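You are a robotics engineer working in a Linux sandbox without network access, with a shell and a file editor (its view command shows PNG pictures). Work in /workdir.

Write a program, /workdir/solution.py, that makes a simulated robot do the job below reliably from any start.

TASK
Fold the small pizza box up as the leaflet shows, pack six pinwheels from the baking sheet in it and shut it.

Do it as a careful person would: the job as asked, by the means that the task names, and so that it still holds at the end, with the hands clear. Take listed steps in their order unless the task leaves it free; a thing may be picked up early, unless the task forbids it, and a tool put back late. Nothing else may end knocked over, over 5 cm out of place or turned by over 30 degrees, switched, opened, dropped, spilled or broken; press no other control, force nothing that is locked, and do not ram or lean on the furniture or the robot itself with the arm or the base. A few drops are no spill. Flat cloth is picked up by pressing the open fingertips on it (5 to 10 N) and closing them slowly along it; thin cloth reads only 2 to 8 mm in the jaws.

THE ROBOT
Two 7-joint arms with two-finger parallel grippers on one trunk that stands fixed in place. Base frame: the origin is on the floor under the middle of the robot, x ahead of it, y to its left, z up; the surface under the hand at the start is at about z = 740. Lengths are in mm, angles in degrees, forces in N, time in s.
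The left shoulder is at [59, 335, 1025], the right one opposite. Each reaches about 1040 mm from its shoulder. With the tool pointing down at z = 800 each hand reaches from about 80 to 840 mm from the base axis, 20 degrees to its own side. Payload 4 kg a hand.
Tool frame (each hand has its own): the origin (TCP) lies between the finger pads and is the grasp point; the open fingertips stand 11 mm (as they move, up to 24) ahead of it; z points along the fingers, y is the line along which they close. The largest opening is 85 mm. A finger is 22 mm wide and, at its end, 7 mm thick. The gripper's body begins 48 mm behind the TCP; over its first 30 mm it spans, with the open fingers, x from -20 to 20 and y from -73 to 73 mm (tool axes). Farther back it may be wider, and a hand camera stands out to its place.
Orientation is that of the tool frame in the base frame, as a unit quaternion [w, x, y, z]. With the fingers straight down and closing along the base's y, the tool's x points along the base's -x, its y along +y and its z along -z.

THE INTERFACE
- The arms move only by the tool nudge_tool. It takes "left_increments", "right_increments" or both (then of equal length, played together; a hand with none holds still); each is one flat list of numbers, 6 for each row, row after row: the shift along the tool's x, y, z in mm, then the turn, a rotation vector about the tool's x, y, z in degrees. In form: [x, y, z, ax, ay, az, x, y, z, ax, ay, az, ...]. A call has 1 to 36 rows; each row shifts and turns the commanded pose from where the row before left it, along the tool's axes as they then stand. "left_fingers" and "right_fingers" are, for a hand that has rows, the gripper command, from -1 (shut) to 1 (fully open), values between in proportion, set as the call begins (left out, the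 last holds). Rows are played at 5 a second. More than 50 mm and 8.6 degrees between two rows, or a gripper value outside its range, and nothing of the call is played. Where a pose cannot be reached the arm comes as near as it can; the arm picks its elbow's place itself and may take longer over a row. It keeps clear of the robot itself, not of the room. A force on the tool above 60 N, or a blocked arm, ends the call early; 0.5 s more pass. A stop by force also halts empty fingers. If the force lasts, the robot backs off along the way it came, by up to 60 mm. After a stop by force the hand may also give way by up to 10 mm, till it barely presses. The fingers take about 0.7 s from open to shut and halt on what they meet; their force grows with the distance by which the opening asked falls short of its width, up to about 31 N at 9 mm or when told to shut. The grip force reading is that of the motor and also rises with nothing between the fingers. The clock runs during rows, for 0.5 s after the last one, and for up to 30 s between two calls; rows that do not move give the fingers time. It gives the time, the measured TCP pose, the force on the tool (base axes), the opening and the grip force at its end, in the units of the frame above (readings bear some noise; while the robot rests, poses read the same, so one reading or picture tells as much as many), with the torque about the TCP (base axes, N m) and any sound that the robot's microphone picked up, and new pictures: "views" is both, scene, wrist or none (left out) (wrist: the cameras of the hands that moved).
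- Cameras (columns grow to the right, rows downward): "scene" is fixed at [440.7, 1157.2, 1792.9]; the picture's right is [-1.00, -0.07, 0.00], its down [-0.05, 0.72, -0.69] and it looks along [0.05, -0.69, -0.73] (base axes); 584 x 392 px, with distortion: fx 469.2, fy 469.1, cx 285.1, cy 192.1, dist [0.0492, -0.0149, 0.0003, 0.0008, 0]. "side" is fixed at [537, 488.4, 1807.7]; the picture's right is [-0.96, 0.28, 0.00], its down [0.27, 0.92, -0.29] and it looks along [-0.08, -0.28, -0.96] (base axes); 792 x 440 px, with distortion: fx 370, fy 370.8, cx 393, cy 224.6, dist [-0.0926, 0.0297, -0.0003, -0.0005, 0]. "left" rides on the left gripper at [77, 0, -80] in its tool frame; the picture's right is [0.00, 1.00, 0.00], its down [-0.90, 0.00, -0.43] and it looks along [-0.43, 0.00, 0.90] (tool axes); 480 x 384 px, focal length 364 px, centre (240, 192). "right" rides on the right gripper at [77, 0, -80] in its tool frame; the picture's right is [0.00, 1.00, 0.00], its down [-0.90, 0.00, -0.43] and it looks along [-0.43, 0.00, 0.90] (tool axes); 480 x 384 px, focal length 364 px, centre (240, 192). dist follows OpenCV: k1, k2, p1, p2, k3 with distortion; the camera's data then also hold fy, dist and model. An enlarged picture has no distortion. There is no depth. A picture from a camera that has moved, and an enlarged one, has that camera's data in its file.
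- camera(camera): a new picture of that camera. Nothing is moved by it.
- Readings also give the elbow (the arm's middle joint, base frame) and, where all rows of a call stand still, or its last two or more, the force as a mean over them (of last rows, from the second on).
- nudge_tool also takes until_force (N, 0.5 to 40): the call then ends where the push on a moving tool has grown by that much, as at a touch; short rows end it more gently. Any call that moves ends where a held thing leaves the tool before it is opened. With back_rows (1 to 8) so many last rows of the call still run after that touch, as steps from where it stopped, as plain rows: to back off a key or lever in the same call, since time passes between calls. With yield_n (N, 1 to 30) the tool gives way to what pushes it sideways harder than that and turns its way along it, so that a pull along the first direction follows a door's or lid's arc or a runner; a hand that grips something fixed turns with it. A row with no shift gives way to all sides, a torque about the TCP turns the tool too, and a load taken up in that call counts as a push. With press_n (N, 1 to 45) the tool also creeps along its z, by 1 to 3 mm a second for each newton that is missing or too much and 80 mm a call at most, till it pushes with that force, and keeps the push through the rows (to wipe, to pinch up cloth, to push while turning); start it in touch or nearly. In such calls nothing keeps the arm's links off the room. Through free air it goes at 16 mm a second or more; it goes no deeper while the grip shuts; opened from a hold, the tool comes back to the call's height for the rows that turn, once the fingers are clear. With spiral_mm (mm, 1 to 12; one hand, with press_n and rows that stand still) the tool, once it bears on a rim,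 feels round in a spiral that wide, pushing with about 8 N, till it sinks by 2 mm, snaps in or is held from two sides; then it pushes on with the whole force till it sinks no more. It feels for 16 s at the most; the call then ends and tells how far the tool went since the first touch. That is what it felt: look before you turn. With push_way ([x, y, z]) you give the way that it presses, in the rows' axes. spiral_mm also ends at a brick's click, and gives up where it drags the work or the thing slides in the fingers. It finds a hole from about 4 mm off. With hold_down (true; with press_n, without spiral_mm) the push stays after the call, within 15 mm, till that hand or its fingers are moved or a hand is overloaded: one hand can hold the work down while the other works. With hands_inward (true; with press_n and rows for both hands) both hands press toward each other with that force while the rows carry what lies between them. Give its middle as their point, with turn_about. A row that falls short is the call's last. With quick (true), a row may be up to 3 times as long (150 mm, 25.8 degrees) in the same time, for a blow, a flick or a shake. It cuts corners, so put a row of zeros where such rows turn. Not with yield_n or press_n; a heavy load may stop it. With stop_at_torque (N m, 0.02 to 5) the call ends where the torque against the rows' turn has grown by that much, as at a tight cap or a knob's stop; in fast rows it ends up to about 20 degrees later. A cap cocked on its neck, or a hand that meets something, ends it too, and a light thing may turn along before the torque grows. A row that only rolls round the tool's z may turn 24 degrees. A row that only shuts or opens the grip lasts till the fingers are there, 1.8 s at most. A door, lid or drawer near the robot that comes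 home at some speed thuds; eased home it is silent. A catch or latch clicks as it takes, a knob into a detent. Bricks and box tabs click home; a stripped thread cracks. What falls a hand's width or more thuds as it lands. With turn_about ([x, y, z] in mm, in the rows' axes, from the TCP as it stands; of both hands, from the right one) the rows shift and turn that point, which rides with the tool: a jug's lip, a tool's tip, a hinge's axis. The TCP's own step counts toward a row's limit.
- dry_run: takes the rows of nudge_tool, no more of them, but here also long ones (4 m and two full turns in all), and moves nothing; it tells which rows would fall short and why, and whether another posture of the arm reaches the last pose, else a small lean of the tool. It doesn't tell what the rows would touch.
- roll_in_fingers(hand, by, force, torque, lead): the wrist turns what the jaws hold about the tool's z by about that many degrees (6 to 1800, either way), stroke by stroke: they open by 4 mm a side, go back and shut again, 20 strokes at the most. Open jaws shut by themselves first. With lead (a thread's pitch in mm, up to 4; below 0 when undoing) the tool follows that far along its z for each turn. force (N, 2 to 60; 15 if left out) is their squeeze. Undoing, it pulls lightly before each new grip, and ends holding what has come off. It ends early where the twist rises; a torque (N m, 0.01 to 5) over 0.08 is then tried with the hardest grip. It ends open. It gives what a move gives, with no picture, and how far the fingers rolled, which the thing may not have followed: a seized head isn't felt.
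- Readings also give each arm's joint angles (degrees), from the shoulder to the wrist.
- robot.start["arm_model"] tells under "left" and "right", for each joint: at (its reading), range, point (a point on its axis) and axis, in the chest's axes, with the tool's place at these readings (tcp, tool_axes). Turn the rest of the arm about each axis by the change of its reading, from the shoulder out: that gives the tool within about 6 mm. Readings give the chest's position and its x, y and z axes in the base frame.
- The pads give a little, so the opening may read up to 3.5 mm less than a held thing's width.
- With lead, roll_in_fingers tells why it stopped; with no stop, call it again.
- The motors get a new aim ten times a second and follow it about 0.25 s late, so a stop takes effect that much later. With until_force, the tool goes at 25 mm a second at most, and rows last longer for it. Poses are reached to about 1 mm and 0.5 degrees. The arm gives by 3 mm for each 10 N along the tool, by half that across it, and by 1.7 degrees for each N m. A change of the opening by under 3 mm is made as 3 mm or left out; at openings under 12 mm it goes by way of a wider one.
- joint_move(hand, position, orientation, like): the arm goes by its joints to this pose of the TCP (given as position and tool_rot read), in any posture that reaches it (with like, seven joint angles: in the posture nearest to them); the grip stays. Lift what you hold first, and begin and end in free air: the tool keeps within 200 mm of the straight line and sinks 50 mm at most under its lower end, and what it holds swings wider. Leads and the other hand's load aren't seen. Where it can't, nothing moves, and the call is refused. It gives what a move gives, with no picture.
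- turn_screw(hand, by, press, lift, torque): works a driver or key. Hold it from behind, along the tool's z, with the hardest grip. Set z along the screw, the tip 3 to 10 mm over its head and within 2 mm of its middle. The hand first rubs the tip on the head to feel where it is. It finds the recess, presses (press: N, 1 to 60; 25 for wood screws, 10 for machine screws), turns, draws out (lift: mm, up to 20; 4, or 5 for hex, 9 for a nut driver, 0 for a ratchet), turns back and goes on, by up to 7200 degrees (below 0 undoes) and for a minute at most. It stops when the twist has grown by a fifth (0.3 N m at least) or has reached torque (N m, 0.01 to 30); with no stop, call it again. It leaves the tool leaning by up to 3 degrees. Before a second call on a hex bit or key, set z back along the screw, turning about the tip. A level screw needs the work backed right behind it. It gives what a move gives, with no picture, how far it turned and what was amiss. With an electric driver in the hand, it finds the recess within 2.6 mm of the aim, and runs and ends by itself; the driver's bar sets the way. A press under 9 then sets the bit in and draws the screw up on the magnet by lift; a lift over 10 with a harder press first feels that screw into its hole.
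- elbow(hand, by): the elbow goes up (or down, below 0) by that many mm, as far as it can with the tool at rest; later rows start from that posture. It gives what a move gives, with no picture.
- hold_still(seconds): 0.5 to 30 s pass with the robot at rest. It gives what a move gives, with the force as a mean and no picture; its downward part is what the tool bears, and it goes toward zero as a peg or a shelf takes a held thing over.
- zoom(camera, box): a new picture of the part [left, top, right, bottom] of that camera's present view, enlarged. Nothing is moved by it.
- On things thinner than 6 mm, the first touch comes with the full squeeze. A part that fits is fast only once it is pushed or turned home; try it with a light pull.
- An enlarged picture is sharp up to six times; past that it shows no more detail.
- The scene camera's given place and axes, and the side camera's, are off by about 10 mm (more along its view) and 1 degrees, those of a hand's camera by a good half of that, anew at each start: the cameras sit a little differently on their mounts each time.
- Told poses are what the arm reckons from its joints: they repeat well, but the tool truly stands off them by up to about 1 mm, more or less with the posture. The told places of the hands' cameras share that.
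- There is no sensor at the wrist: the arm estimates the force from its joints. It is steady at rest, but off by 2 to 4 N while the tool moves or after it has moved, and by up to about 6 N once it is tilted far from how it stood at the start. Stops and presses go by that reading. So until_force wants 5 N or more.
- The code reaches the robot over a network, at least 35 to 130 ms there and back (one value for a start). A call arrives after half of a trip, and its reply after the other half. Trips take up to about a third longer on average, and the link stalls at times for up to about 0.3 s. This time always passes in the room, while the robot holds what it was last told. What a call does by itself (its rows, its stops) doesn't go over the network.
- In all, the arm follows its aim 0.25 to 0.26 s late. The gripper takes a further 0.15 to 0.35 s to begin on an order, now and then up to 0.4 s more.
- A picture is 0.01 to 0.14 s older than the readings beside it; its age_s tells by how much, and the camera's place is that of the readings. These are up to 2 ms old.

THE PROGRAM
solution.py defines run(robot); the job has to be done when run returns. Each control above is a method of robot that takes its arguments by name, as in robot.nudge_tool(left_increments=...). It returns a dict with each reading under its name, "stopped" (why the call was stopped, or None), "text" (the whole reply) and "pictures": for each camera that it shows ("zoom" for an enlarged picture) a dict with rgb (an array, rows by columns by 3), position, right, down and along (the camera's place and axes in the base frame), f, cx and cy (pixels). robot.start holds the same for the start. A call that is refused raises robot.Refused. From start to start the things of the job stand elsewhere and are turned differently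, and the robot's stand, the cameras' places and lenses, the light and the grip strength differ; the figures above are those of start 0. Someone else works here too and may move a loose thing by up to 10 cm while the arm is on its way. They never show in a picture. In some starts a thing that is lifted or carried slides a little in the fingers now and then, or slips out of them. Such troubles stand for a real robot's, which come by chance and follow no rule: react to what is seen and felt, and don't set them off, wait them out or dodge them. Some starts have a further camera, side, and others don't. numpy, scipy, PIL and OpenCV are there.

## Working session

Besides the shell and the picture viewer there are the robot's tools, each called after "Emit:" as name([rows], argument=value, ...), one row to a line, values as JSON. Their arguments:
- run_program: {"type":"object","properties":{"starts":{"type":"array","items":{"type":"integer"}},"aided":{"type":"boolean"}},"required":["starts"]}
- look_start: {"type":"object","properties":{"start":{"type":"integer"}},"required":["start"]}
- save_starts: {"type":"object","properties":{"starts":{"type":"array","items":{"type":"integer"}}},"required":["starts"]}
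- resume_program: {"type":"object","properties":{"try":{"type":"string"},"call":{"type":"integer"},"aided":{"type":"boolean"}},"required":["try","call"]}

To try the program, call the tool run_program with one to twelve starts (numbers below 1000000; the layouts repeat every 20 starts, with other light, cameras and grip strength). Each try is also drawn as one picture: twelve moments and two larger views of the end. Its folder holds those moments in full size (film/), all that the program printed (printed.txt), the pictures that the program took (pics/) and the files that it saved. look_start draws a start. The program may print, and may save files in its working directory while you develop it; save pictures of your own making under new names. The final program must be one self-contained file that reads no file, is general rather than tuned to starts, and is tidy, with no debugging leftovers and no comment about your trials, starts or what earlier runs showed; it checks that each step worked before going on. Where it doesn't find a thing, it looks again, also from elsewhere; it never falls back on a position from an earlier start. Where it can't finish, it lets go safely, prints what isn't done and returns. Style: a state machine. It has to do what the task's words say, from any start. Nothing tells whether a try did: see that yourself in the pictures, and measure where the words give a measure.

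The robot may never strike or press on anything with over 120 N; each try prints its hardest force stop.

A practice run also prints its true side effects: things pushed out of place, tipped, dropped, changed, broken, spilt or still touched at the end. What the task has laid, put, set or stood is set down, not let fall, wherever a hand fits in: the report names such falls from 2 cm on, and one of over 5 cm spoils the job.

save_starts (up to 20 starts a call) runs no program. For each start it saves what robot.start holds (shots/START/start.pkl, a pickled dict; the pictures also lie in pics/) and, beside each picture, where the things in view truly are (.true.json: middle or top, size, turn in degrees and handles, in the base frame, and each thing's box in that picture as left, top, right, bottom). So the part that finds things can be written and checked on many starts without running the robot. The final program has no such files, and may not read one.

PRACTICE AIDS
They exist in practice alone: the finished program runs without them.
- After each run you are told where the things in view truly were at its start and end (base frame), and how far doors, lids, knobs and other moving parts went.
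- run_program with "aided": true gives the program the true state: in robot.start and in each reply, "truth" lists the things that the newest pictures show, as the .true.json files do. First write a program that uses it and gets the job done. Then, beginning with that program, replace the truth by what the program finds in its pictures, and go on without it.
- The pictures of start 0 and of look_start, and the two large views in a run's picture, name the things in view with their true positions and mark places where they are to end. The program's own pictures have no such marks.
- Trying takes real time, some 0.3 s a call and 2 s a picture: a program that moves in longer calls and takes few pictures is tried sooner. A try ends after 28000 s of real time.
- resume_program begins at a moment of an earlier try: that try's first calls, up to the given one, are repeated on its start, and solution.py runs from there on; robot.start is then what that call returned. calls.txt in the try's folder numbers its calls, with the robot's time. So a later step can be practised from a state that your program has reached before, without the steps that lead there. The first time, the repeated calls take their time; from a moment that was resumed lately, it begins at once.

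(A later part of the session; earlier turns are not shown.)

View /tmp/a.png

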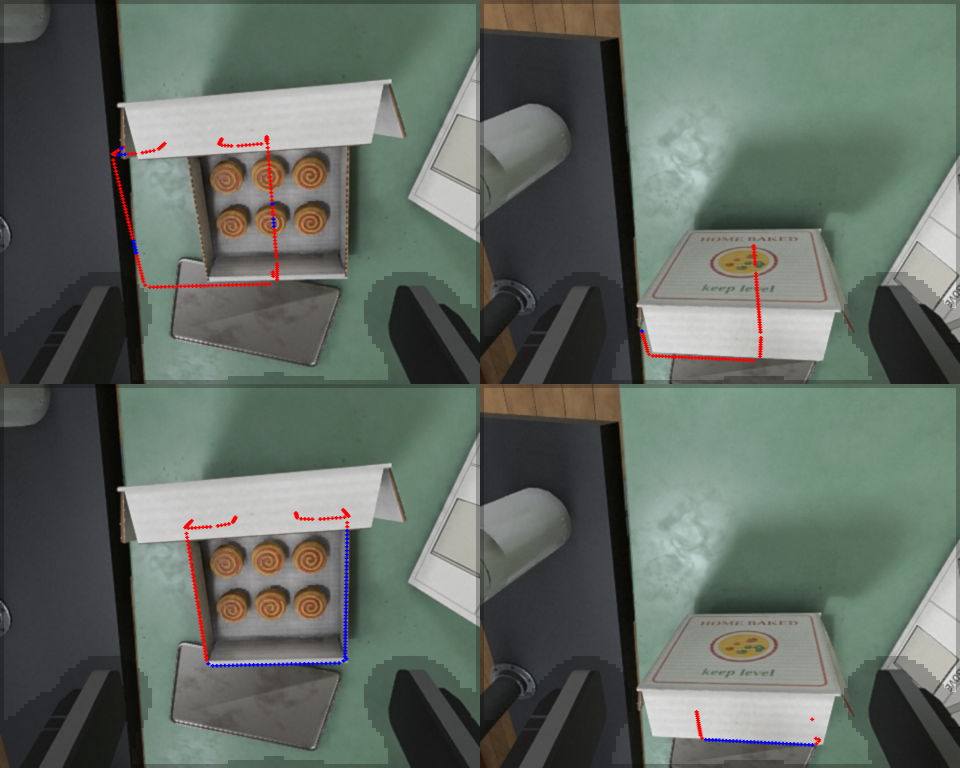

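```bash
cd /workdir; wc -l src/*.py; cat src/p0_head.py; cat src/p4_job.py
```

```text
  207 src/p0_head.py
  292 src/p1_vision.py
   65 src/p1b_table.py
   45 src/p1c_food.py
  257 src/p2_hands.py
  426 src/p3_fold.py
  464 src/p4_job.py
 1756 total
"""Fold the small pizza box, pack six pinwheels in it and shut it.

Lengths are in mm, angles in degrees.  The box frame has its origin on the
table under the middle of the box's floor; u points away from the robot, v
toward the lid and z up.  A hand's attitude is (lean toward u, lean toward v,
roll); at roll 0 its camera is on the robot's side and its jaws close along v.
A pose is a point followed by an attitude.
"""
import math
import re
from collections import Counter
from contextlib import suppress
from dataclasses import dataclass, field, replace
from itertools import permutations

import cv2
import numpy as np
from scipy.spatial.transform import Rotation

LEFT, RIGHT = "left", "right"
NEAR, FAR = -1, 1                 # the two sides of the box, as signs of u
TABLE_Z = 740.0


class Trouble(Exception):
    """A step did not turn out as it should."""


# ---------------------------------------------------------------- geometry

def vec(*values):
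    return np.array(values, float)


def sin(angle):
    return math.sin(math.radians(angle))


def cos(angle):
    return math.cos(math.radians(angle))


def unit(v):
    return v / np.linalg.norm(v, axis=-1, keepdims=True)


def about_z(angle):
    return np.array([[cos(angle), -sin(angle), 0], [sin(angle), cos(angle), 0], [0, 0, 1]])


def turned(rotation_vector):
    return cv2.Rodrigues(np.radians(np.asarray(rotation_vector, float)))[0]


def wrapped(angle):
    return (angle + 180) % 360 - 180


def heading(angle):
    """The direction that rises from +v by this angle."""
    return vec(0, cos(angle), sin(angle))


U, V, UP = np.eye(3)


@dataclass(frozen=True)
class Frame:
    """An upright frame that stands on the table."""
    x: float = 0.0
    y: float = 0.0
    yaw: float = 0.0
    z: float = TABLE_Z

    def world(self, points):
        return np.asarray(points, float) @ about_z(self.yaw).T + vec(self.x, self.y, self.z)

    def local(self, points):
        return (np.asarray(points, float) - vec(self.x, self.y, self.z)) @ about_z(self.yaw)

    def offset(self, other):
        """How far apart two placings of the box are, at its walls."""
        return math.hypot(self.x - other.x, self.y - other.y) + 2 * abs(wrapped(self.yaw - other.yaw))


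# ---------------------------------------------------------------- the blank

HALF_CARD = 1.5
SIDE_HINGE, SIDE_HEIGHT, EAR_HINGE = 96.5, 49.6, 98.2
FRONT_HINGE, TOP_HINGE, INNER_HINGE, INNER_EDGE = -101.6, -150.7, -157.3, -204.5
BACK_HINGE, LID_HINGE, FLAP_HINGE, WING_HINGE = 101.4, 150.5, 343.5, 92.7
WALL_HEIGHT, LID_LENGTH = LID_HINGE - BACK_HINGE, FLAP_HINGE - LID_HINGE
DOUBLE_WALL = -98.3               # middle of the locked front wall


@dataclass(frozen=True)
class Panel:
    """A piece of the blank as it lies flat: its hinge, its outline and its cut edges."""
    parent: str
    hinge: tuple
    outward: tuple
    outline: list
    cuts: list


def side_name(su):
    return "near side" if su == NEAR else "far side"


def ear_name(su, sv):
    return ("near " if su == NEAR else "far ") + ("front ear" if sv < 0 else "back ear")


def side_panels(su):
    return [side_name(su), ear_name(su, -1), ear_name(su, 1)]


def wing_name(su):
    return "near wing" if su == NEAR else "far wing"


def make_blank():
    def across(parent, hinge, sv, edge, cut_end=False):
        other = [(-u, v) for u, v in reversed(edge)]
        cuts = [edge + other] if cut_end else [edge, other]
        return Panel(parent, (0, hinge), (0, sv), edge + other, cuts)

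    panels = {
        "floor": Panel("", (0, 0), (0, 1), [(su * SIDE_HINGE, v) for su, v in (
            (1, FRONT_HINGE), (1, BACK_HINGE), (-1, BACK_HINGE), (-1, FRONT_HINGE))], []),
        "front wall": across("floor", FRONT_HINGE, -1, [(98.7, FRONT_HINGE), (98.7, TOP_HINGE)]),
        "wall top": across("front wall", TOP_HINGE, -1, [(94, TOP_HINGE), (94, INNER_HINGE)]),
        "inner wall": across("wall top", INNER_HINGE, -1, [
            (94, INNER_HINGE), (91, INNER_EDGE), (71, INNER_EDGE), (69, -207.5), (38.5, -207.5),
            (36.5, INNER_EDGE)], True),
        "back wall": across("floor", BACK_HINGE, 1, [(97.2, BACK_HINGE), (97.2, LID_HINGE)]),
        "lid": Panel("back wall", (0, LID_HINGE), (0, 1), [(su * WING_HINGE, v) for su, v in (
            (1, LID_HINGE), (1, FLAP_HINGE), (-1, FLAP_HINGE), (-1, LID_HINGE))], []),
        "flap": across("lid", FLAP_HINGE, 1, [(87.8, FLAP_HINGE), (76.3, 385.2)], True),
    }
    edge = SIDE_HINGE + SIDE_HEIGHT
    ears = {sv: [(u, sv * v) for u, v in ((100, EAR_HINGE), (100, end), (134.5, end), (145.4, end - 21),
                                          (145.4, EAR_HINGE))] for sv, end in ((-1, 158.2), (1, 156))}
    wing = [(WING_HINGE, 156.3), (101, 158.8), (108.5, 163.8), (116, 172.4), (124, 184.7), (133.5, 202.5),
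            (133.5, 321), (WING_HINGE, 338.5)]
    for su in (NEAR, FAR):
        def mirrored(points):
            return [(su * u, v) for u, v in points]
        side = mirrored([(SIDE_HINGE, -EAR_HINGE), (edge, -EAR_HINGE), (edge, EAR_HINGE),
                         (SIDE_HINGE, EAR_HINGE)])
        panels[side_name(su)] = Panel("floor", (su * SIDE_HINGE, 0), (su, 0), side, [side[1:3]])
        for sv, ear in ears.items():
            panels[ear_name(su, sv)] = Panel(side_name(su), (0, sv * EAR_HINGE), (0, sv),
                                             mirrored(ear), [mirrored(ear)])
        panels[wing_name(su)] = Panel("lid", (su * WING_HINGE, 0), (su, 0), mirrored(wing), [mirrored(wing)])
    return panels


BLANK = make_blank()


def fold(angles):
    """For each panel, the rotation and shift that take it from flat to its place in the box frame."""
    placed = {"": (np.eye(3), np.zeros(3))}
    for name, panel in BLANK.items():
        rotation, shift = placed[panel.parent]
        if angles.get(name):
            own = turned(angles[name] * vec(panel.outward[1], -panel.outward[0], 0))
            hinge = vec(*panel.hinge, HALF_CARD)
            rotation, shift = rotation @ own, shift + rotation @ (hinge - own @ hinge)
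        placed[name] = rotation, shift
    return placed


def lid_axes(wall, lid=0.0):
    """The lid's hinge, the way along the lid and the way out of its inner face."""
    return vec(0, BACK_HINGE, HALF_CARD) + WALL_HEIGHT * heading(wall), heading(wall + lid), heading(wall + lid + 90)


def inside(points, polygon):
    """Which of the 2-d points lie in the polygon."""
    a = np.asarray(polygon, float)
    b = np.roll(a, -1, axis=0)
    x, y = points[:, :1], points[:, 1:2]
    crossing = a[:, 0] + (y - a[:, 1]) * (b[:, 0] - a[:, 0]) / (b[:, 1] - a[:, 1] + 1e-9)
    return (((a[:, 1] > y) != (b[:, 1] > y)) & (x < crossing)).sum(axis=1) % 2 == 1


def sample_edges(spacing=5.0):
    """Points along the cut edges of the flat blank: panel, point and outward direction."""
    names, points, normals = [], [], []
    for name, panel in BLANK.items():
        for cut in panel.cuts:
            for a, b in zip(np.array(cut[:-1], float), np.array(cut[1:], float)):
                count = int(np.linalg.norm(b - a) / spacing)
                normal = unit(vec(b[1] - a[1], a[0] - b[0]))
                if inside(((a + b) / 2 + normal / 2)[None], panel.outline)[0]:
                    normal = -normal
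                for k in range(count):
                    names.append(name)
                    points.append((*(a + (b - a) * (k + 1) / (count + 1)), HALF_CARD))
                    normals.append((*normal, 0))
    return np.array(names), np.array(points), np.array(normals)


EDGE_PANEL, EDGE_POINT, EDGE_NORMAL = sample_edges()
EDGES_OF = {name: np.flatnonzero(EDGE_PANEL == name) for name in BLANK}


# ---------------------------------------------------------------- the job

SIDES = (FAR, NEAR)
LID_PANELS = ["back wall", "lid", "flap", wing_name(NEAR), wing_name(FAR)]
FRONT_PANELS = ["front wall", "wall top", "inner wall"]
OVERVIEW = vec(10, 60, 300, 0, 0, 180)
WHOLE_BOX = [vec(0, 100, 370, 0, 0, 270), vec(0, 300, 370, 0, 0, 270)]
OVER_LID = vec(0, 260, 370, 0, -10, 270)
FROM_NEAR, FROM_FRONT = vec(-130, 20, 290, -15, 0, 0), vec(0, -150, 190, 0, -20, -270)
OVER_FRONT = vec(0, -150, 270, 0, -20, -270)
BEHIND_TRAY = vec(0, 170, 290, 0, 5, 270)
OVER_FRONT_EARS, OVER_FRONT_WALL = vec(-20, -110, 250, 0, -12, -90), vec(0, -150, 230, 0, -10, 0)
SPRUNG_BACK = {"front wall": 51.0, "wall top": 57.0, "inner wall": 50.0}
LOCKED = {"front wall": 89.5, "wall top": 85.0, "inner wall": 94.0,
          **{side_name(su): 88.8 for su in SIDES}, **{ear_name(su, -1): 89.6 for su in SIDES}}
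STANDING = {"back wall": 60.0, "lid": 25.0, **dict.fromkeys(LID_PANELS[2:], 68.0)}
HALF_SHUT = {"back wall": 89.5, "lid": 64.0, "flap": 68.0, **{wing_name(su): 90.0 for su in SIDES},
             **{ear_name(su, 1): 90.0 for su in SIDES}}
SHUT = {**HALF_SHUT, "lid": 90.0, "flap": 92.0}


# After trouble in a state: the state to go on with, and the panels that may have been left at any angle.
RECOVERY = {
    "fold_sides": ("fold_sides", [name for su in SIDES for name in side_panels(su)]),
    "fold_front_ears": ("fold_front_ears", FRONT_EARS),
    "lift_front_wall": ("lift_front_wall", FRONT_PANELS),
    "roll_front_wall": ("lift_front_wall", FRONT_PANELS),
    "lock_front_wall": ("lift_front_wall", FRONT_PANELS),
    "fold_back_ears": ("fold_back_ears", [ear_name(su, 1) for su in SIDES]),
    "fold_back_wall": ("fold_back_wall", LID_PANELS),
    "fold_lid_edges": ("fold_lid_edges", LID_PANELS[2:]),
    "shut_wings": ("inspect_lid", LID_PANELS),
    "shut_flap": ("inspect_lid", LID_PANELS),
    "inspect_lid": ("inspect_lid", LID_PANELS),
}


class Job:
    """A state machine.  Each state does a step, checks it and names the next state.

    After Trouble the hands let go and the box is sought again; each state
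    measures what is done already and does only the rest.
    """

    TRIES = 4

    def __init__(self, robot):
        self.hands = Hands(robot)
        self.errors, self.tints = {LEFT: np.zeros(7), RIGHT: np.zeros(7)}, {}
        self.box = Box(Frame(430, 200))
        self.table, self.sheet, self.filled = None, None, []

    def run(self, state="find_blank"):
        entries, doubtful = Counter(), None
        while state != "done" and entries[state] < self.TRIES:
            entries[state] += 1
            try:
                if doubtful is not None and state != "find_blank":
                    self.find_box_again(doubtful)
                state, doubtful = getattr(self, state)(), None
            except Trouble as trouble:
                print(f"{state}: {trouble}")
                state, doubtful = RECOVERY.get(state, (state, []))
                self.let_go()
        if state == "done":
            print("The box is folded, packed with six pinwheels and shut.")
        else:
            self.let_go()
            print(f"Not done: {state.replace('_', ' ')} and the steps after it.")

    def let_go(self):
        """Open both hands a little and take them up, as far as that goes; first the one that was at work."""
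        for hand in sorted((LEFT, RIGHT), key=lambda hand: hand != self.hands.moved_last):
            try:
                if hand not in self.hands.holding:
                    self.hands.release(hand, min(WIDE, self.hands.gap(hand) + 20))
                self.hands.lift(hand, 320)
            except Trouble as trouble:
                print(f"letting go: {trouble}")

    def park(self, hand):
        """Take a hand out of the other's way."""
        self.hands.lift(hand, 130)
        roll = self.hands.pose(hand)[5]
        self.hands.move(hand, vec(0, 300, 330, 5, 10, roll) if hand == LEFT else vec(-20, -330, 260, 0, -10, roll))

    # looking

    def believe(self, box):
        self.box, self.hands.frame = box, box.frame

    def picture(self, hand):
        self.hands.stay(hand, 1)
        shot = self.hands.call("camera", camera=hand)["pictures"][hand]
        return View(shot, self.errors[hand], self.hands.balls(), self.tints.get(hand))

    def picture_from(self, hand, pose):
        self.hands.lift(hand, 130)
        self.hands.move(hand, pose, gap=WIDE)
        return self.picture(hand)

    def sight(self, views, unsure):
        """Fit the box to the pictures; `unsure` gives, for some lists of panels, the first one's likely angles."""
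        loose = {name: 2.0 for name, angle in self.box.angles.items() if angle and angle != LOCKED.get(name)}
        fits = []
        for lost in (False, True):
            rough = fit(views, search(views, self.box, 135, 36) if lost else self.box, loose, reaches=(12, 8, 5))
            for order in permutations(unsure):
                box = rough.box
                for names, (low, high) in order:
                    box = box.having({names[0]: scan_angle(views, box, names, np.arange(low, high + 1, 2.0))})
                fits.append(fit(views, box, {**loose, **{names[0]: 5.0 for names, _ in unsure}},
                                reaches=(8, 5, 3, 3, 2)))
            best = max(fits, key=lambda seen: seen.share)
            if best.good and best.share > 0.75:
                break
        return best

    def look(self, hand, poses, *unsure):
        """From one or two poses, find the box and the angles in `unsure`; looks from elsewhere if need be."""
        views = []
        for shift in ((0, 0, 0), (-40, -30, 30), (30, 20, 50)):
            views += [self.picture_from(hand, shifted(pose, *shift)) for pose in np.atleast_2d(poses)]
            seen = self.sight(views[-2:], unsure)
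            if seen.good and all(max(seen.panel_shares.get(name, 0) for name in names) > 0.4 for names, _ in unsure):
                self.believe(seen.box)
                return views[-1]
        raise Trouble("the box could not be made out")

    def find_box_again(self, doubtful):
        for hand in (RIGHT, LEFT):
            with suppress(Trouble):
                self.hands.go_home(hand)
        self.box = replace(self.box, doubtful=doubtful)
        self.look(LEFT, WHOLE_BOX)
        self.box = replace(self.box, doubtful=())

    def calibrate(self, hand, poses):
        """Picture the flat blank from several sides, and fit its place together with the camera's errors."""
        views = [self.picture_from(hand, pose) for pose in poses]
        self.errors[hand][:] = 0
        seen = fit(views, self.box, cameras=[self.errors[hand]], reaches=WIDE_REACHES)
        if min(fit([view], seen.box, reaches=(2,)).share for view in views) < 0.7:
            self.errors[hand][:] = 0
            raise Trouble(f"the {hand} camera's pictures of the blank disagree")
        self.tints[hand] = np.median([view.tint for view in views], axis=0)
        self.believe(seen.box)
        return views

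    # states

    def find_blank(self):
        self.hands.frame = Frame()
        self.hands.go_home(RIGHT)
        self.hands.go_home(LEFT)
        for x, y in ((430, 270), (430, 80), (430, 460), (560, 270), (330, 270)):
            view = self.picture_from(LEFT, vec(x, y, 420, 12, 0, 0))
            self.errors[LEFT][:] = 0
            guess = search([view], Box(Frame(x, y - 70)), 220, 60)
            rough = fit([view], guess, cameras=[view.error], reaches=WIDE_REACHES)
            seen = fit([view], rough.box, reaches=(2,))
            if seen.share > 0.75 and seen.spread < 1:
                break
        else:
            raise Trouble("no blank in sight")
        self.believe(seen.box)
        views = self.calibrate(LEFT, [vec(0, -80, 300, 5, 0, 30), vec(30, 230, 270, 0, 0, 180),
                                      vec(30, 40, 350, 0, 0, 270), vec(20, -60, 230, 0, 0, 180)])
        self.table = Table([view, *views, self.picture_from(LEFT, vec(20, 330, 350, 0, 0, 90))], self.box)
        return "place_blank"

    def place_blank(self):
        """Bring the blank to where both arms reach all of it."""
        table, goal = self.table, self.table.best_place()
        for _ in range(8):
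            self.look(LEFT, OVERVIEW)
            now = self.box.frame
            turn, way = goal.yaw - now.yaw, math.hypot(goal.x - now.x, goal.y - now.y)
            if table.cost(now) < table.cost(goal) + 1.5 or (abs(turn) <= 2.5 and way < 5):
                return "calibrate_right"
            then = table.turning_place(now, goal) if abs(turn) > 2.5 else replace(goal, yaw=now.yaw)
            if abs(turn) > 2.5 and now.offset(then) < 20:
                turn_blank(self.hands, turn)
                then = replace(now, yaw=goal.yaw)
            else:
                slide_blank(self.hands, now.local((then.x, then.y, 0))[:2])
            self.believe(Box(then))
        raise Trouble("the blank does not go where it is pushed")

    def calibrate_right(self):
        self.park(LEFT)
        self.calibrate(RIGHT, [vec(-10, -90, 270, 0, -15, -20), vec(-10, -60, 220, 0, -20, -110),
                               vec(20, -100, 250, 0, -12, -190)])
        return "fold_sides"

    def hold_floor(self, hand):
        if hand not in self.hands.holding:
            self.park(LEFT if hand == RIGHT else RIGHT)
            self.hands.lift(hand, 130)
            pose = vec(30, 20, 3, 10, 30, 270) if hand == LEFT else vec(-40, -40, 3, -10, -30, -20)
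            self.hands.hold_down(hand, pose, 40)

    def fold_sides(self):
        for su in SIDES:
            hand, holder, roll = (LEFT, RIGHT, 270) if su == FAR else (RIGHT, LEFT, -90)
            name, outward, v = side_name(su), (su, 0), -10 if su == FAR else 0
            over = vec(0, 60, 260, 0, 5, roll) if su == FAR else vec(0, -70, 260, 0, -15, roll)
            unsure = side_panels(su), (0, 100)
            self.hold_floor(holder)
            for _ in range(6):
                self.look(hand, over, unsure)
                if self.box.angle(name) > 80:
                    break
                if self.box.angle(name) < 6:
                    scoop(self.hands, hand, (su * (SIDE_HINGE + SIDE_HEIGHT), v), outward, roll, 16, 28)
                    self.box = self.box.having({name: 10})
                else:
                    overfold(self.hands, hand, (su * SIDE_HINGE, v), outward, SIDE_HEIGHT, roll, 152,
                             (8 * su, 15 * su), 10)
                    self.box = self.box.having({name: 84, ear_name(su, -1): -4, ear_name(su, 1): -4})
            else:
                raise Trouble(f"the {name} does not stand")
        return "fold_front_ears"

    def fold_front_ears(self):
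        self.hold_floor(LEFT)
        for su in (NEAR, FAR):
            name = ear_name(su, -1)
            for angle in (138, 144, 150, None):
                self.look(RIGHT, OVER_FRONT_EARS, ([name], (-6, 110)))
                if self.box.angle(name) > 72:
                    break
                if angle is None:
                    raise Trouble(f"the {name} does not stay in")
                fold_ear(self.hands, RIGHT, su, -1, (0, -5, -90), self.box.angle(side_name(su)), angle, 7)
                straighten_side(self.hands, su)
                self.box = self.box.having({name: 80})
        return "lift_front_wall"

    def lift_front_wall(self):
        """Crease the wall's top while it lies on the table, then get the wall itself off the table."""
        hands = self.hands
        self.hold_floor(LEFT)
        for _ in range(8):
            self.look(RIGHT, [OVER_FRONT_EARS, OVER_FRONT_WALL], (FRONT_PANELS[1:], (0, 80)), (FRONT_PANELS, (0, 90)))
            wall, top = self.box.angle("front wall"), self.box.angle("wall top")
            if wall > 80:
                return "lock_front_wall"
            if wall > 8:
                return "roll_front_wall"
            if top < 4:
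                scoop(hands, RIGHT, (12, INNER_EDGE), (0, -1), 0, 15, 36)
                self.box = self.box.having({"wall top": 9})
            elif top < 45:
                overfold(hands, RIGHT, (12, TOP_HINGE), (0, -1), TOP_HINGE - INNER_EDGE, 0, 116, (0, -8), 7, first=8)
                self.box = self.box.having({"wall top": 57, "inner wall": 3})
            else:
                scoop(hands, RIGHT, (12, -152.5), (0, -1), 0, 15, 32, gap=76, clear=34)
                self.box = self.box.having({"front wall": 18})
        raise Trouble("the front wall does not come off the table")

    def roll_front_wall(self):
        self.hold_floor(LEFT)
        self.hands.clicks = 0
        raise_front_wall(self.hands, self.box.angle("front wall"))
        self.box = self.box.having(SPRUNG_BACK)
        roll_inner_wall(self.hands)
        pinch_inner_wall(self.hands)
        return "lock_front_wall"

    def lock_front_wall(self):
        self.hold_floor(LEFT)
        for force in (20, 28, 36):
            if not align_tabs(self.hands):
                return "lift_front_wall"
            self.box = self.box.having(LOCKED)
            press_tabs(self.hands, force)
            if self.hands.clicks >= 2:
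                break
        if not self.hands.clicks:
            raise Trouble("the tabs did not click home")
        return "fold_back_ears"

    def fold_back_ears(self):
        over = vec(10, 120, 250, 5, 5, 270)
        self.hands.lift(RIGHT, 130)
        self.look(LEFT, over)
        pinch_front(self.hands, RIGHT, 0)
        for su in SIDES:
            name = ear_name(su, 1)
            for angle in (150, 154, 158, None):
                self.look(LEFT, over, ([name], (-6, 110)))
                if self.box.angle(name) > 80:
                    break
                if angle is None:
                    raise Trouble(f"the {name} does not stay in")
                fold_ear(self.hands, LEFT, su, 1, (10 if su == NEAR else 0, 8, 270), 88.8, angle, 5)
                self.box = self.box.having({name: 87})
        self.hands.release(RIGHT, 36)
        return "fold_back_wall"

    def fold_back_wall(self):
        hands = self.hands
        self.park(RIGHT)
        self.look(LEFT, vec(10, 0, 260, 0, 0, 180), (LID_PANELS, (0, 60)))
        slide = float(np.clip(self.box.frame.y - 125, 20, 95))
        pinch_front(hands, LEFT, 180)
        tip_tray(hands, slide)
        hands.release(LEFT, 36)
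        x, y, _ = self.box.frame.world(-slide * V)
        self.believe(Box(replace(self.box.frame, x=x, y=y), {**self.box.angles, "back wall": 29}))
        hands.lift(LEFT, 300)
        self.look(LEFT, OVER_LID, (LID_PANELS, (0, 60)))
        if self.box.angle("back wall") < 15:
            raise Trouble("the back wall lies flat again")
        return "fold_lid_edges"

    def fold_lid_edges(self):
        self.hands.move(RIGHT, vec(0, DOUBLE_WALL, 150, 0, 0, 0))
        pinch_front(self.hands, RIGHT, 0)
        for name, su in ((wing_name(FAR), FAR), (wing_name(NEAR), NEAR), ("flap", 0)):
            for tried in range(3):
                self.look(LEFT, OVER_LID, ([name], (-6, 100)))
                if self.box.angle(name) > 58 - 4 * tried:
                    break
                if tried == 2:
                    raise Trouble(f"the {name} does not stay folded")
                slope = self.box.angle("back wall") + self.box.angle("lid")
                if su:
                    fold_wing(self.hands, su, slope, self.box.angle(name))
                else:
                    fold_flap(self.hands, slope, self.box.angle(name))
                self.box = self.box.having({name: 68})
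        self.hands.release(RIGHT, 36)
        self.hands.lift(RIGHT, 130)
        return "pack"

    def pinwheels(self, view):
        return [self.box.frame.local(middle) for middle in find_pinwheels(view, self.table.edge)]

    def loose_pinwheels(self):
        """Seek pinwheels outside the box: first where the last ones were, then all around."""
        places = [(460, -220), (620, -220), (460, -400), (620, -400), (360, -60), (600, -30), (340, 140)]
        for x, y in [self.sheet, *places] if self.sheet else places:
            u, v, _ = self.box.frame.local((x, y, 0))
            seen = self.pinwheels(self.picture_from(RIGHT, vec(u - 60, v, 270, 0, -10 * (y > -100), 0)))
            loose = [middle for middle in seen if abs(middle[:2]).max() > 100]
            if loose:
                self.sheet = tuple(self.box.frame.world(np.mean(loose, axis=0))[:2])
                return loose
        raise Trouble("no more pinwheels in sight")

    def holds_food(self):
        return shows_held(self.picture(RIGHT), self.hands)

    def open_low(self, pose):
        """Open the fingers just over pinwheel height: they seem empty, but nothing must fall if they are not."""
        self.hands.move(RIGHT, shifted(pose, dz=17), point=TCP, step=15)
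        self.hands.release(RIGHT, 53)

    def pick(self, middle, others):
        """Take the pinwheel that was seen at `middle`; tells whether it is in the fingers."""
        hands, roll = self.hands, free_roll(middle, others)
        for _ in range(3):
            hands.move(RIGHT, vec(*middle[:2], HOVER_Z + 25 * (middle[1] > -170), 0, 0, roll), point=TCP, gap=62)
            aimed, seen = middle, self.pinwheels(self.picture(RIGHT))
            middle = min(seen, key=lambda each: apart(each, aimed), default=None)
            if middle is None or apart(middle, aimed) > 30:
                return False
            if apart(middle, aimed) < 10:
                break
        grasp = vec(*middle[:2], GRASP_Z, 0, 0, roll)
        hands.move(RIGHT, shifted(grasp, dz=30), grasp, point=TCP, step=15)
        grip_gently(hands)
        hands.move(RIGHT, shifted(grasp, dz=32), point=TCP, step=10)
        if self.holds_food():
            return True
        self.open_low(grasp)
        return False

    def put(self, spot):
        """Carry the pinwheel over the front wall and set it down on its spot."""
        hands = self.hands
        pose = hands.pose(RIGHT, TCP)
        low = vec(spot[0], -150, pose[2], 0, 0, pose[5]) if pose[1] < -150 else pose
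        down = vec(*spot, GRASP_Z - SHEET_FLOOR + BOX_FLOOR - 0.3, 0, 0, 0)
        over = vec(*spot, OVER_WALL_Z, 0, 0, 0)
        hands.move(RIGHT, low, vec(*low[:2], OVER_WALL_Z, *low[3:]), over, point=TCP, step=20)
        with suppress(Trouble):
            self.look(LEFT, BEHIND_TRAY)
        hands.move(RIGHT, over, shifted(down, dz=32), point=TCP, step=15)
        if self.holds_food():
            hands.move(RIGHT, shifted(down, dz=8), down, point=TCP, step=6)
            hands.release(RIGHT, 53)
            self.filled.append(spot)
        else:
            self.open_low(down)

    def pack(self):
        """Set the pinwheels down one by one.  One that has fallen into the box is taken up and set down anew."""
        for _ in range(12):
            self.hands.lift(RIGHT, 130)
            self.hands.move(RIGHT, vec(0, -220, 200, 0, 0, 0))
            view = self.look(LEFT, BEHIND_TRAY)
            covered = [spot for spot in SPOTS
                       if dough_at(view, patch(self.box.frame.world((*spot, PINWHEEL_Z)), 10, 2.0)).mean() > 0.3]
            self.filled = [spot for spot in self.filled if spot in covered]
            if len(self.filled) == len(SPOTS):
                return "shut_wings"
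            astray = [middle for middle in self.pinwheels(view) if abs(middle[:2]).max() < 100
                      and all(apart(middle, spot) > 15 for spot in self.filled)]
            *others, middle = sorted(astray or self.loose_pinwheels(), key=lambda each: each[1])
            spot = min((spot for spot in SPOTS if spot not in self.filled),
                       key=lambda spot: (spot in covered and apart(spot, middle) > 40,
                                         apart(spot, middle) * len(astray)))
            if self.pick(middle, others + self.filled):
                self.put(spot)
        raise Trouble("not all six pinwheels are in the box")

    def shut_wings(self):
        hands = self.hands
        hands.move(RIGHT, vec(-150, -80, 280, -8, -14, -55), point=TCP, gap=60)
        self.look(LEFT, OVER_LID, (LID_PANELS, (0, 90)), (LID_PANELS[1:], (0, 44)))
        guide_wings(hands, raise_lid(hands, self.box.angle("back wall") + 0.8 * self.box.angle("lid")))
        keep_lid_down(hands)
        self.box = self.box.having(HALF_SHUT)
        self.look(RIGHT, FROM_FRONT, (LID_PANELS[1:], (40, 80)), *[([wing_name(su)], (60, 100)) for su in SIDES])
        if min(self.box.angle(wing_name(su)) for su in SIDES) < 83:
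            raise Trouble("a wing is outside the box")
        return "shut_flap"

    def shut_flap(self):
        hands = self.hands
        hands.move(RIGHT, vec(0, -110, 190, 0, -15, 0))
        take_flap(hands)
        tuck_flap(hands)
        press_lid(hands)
        hands.move(LEFT, vec(0, 140, 40, 0, 0, 270), vec(0, 160, 200, 0, 0, 270))
        return "inspect_lid"

    def inspect_lid(self):
        """With the hands off, see how the lid stands."""
        self.park(LEFT)
        self.hands.wait(5)
        views = [self.picture_from(RIGHT, pose) for pose in (FROM_NEAR, OVER_FRONT)]
        frame = fit(views, replace(self.box.having(SHUT), doubtful=LID_PANELS), reaches=(12, 8, 5, 3)).box.frame
        self.believe(replace(self.box, frame=frame))
        lid = lid_angle(views, self.box)
        if lid is None:
            self.box = self.box.having(STANDING)
            return "shut_wings"
        if lid >= 87:
            self.park(RIGHT)
            return "done"
        if lid >= 71:
            return "shut_flap"
        reopen_lid(self.hands, lid)
        return "inspect_lid"


def run(robot):
    Job(robot).run()
```

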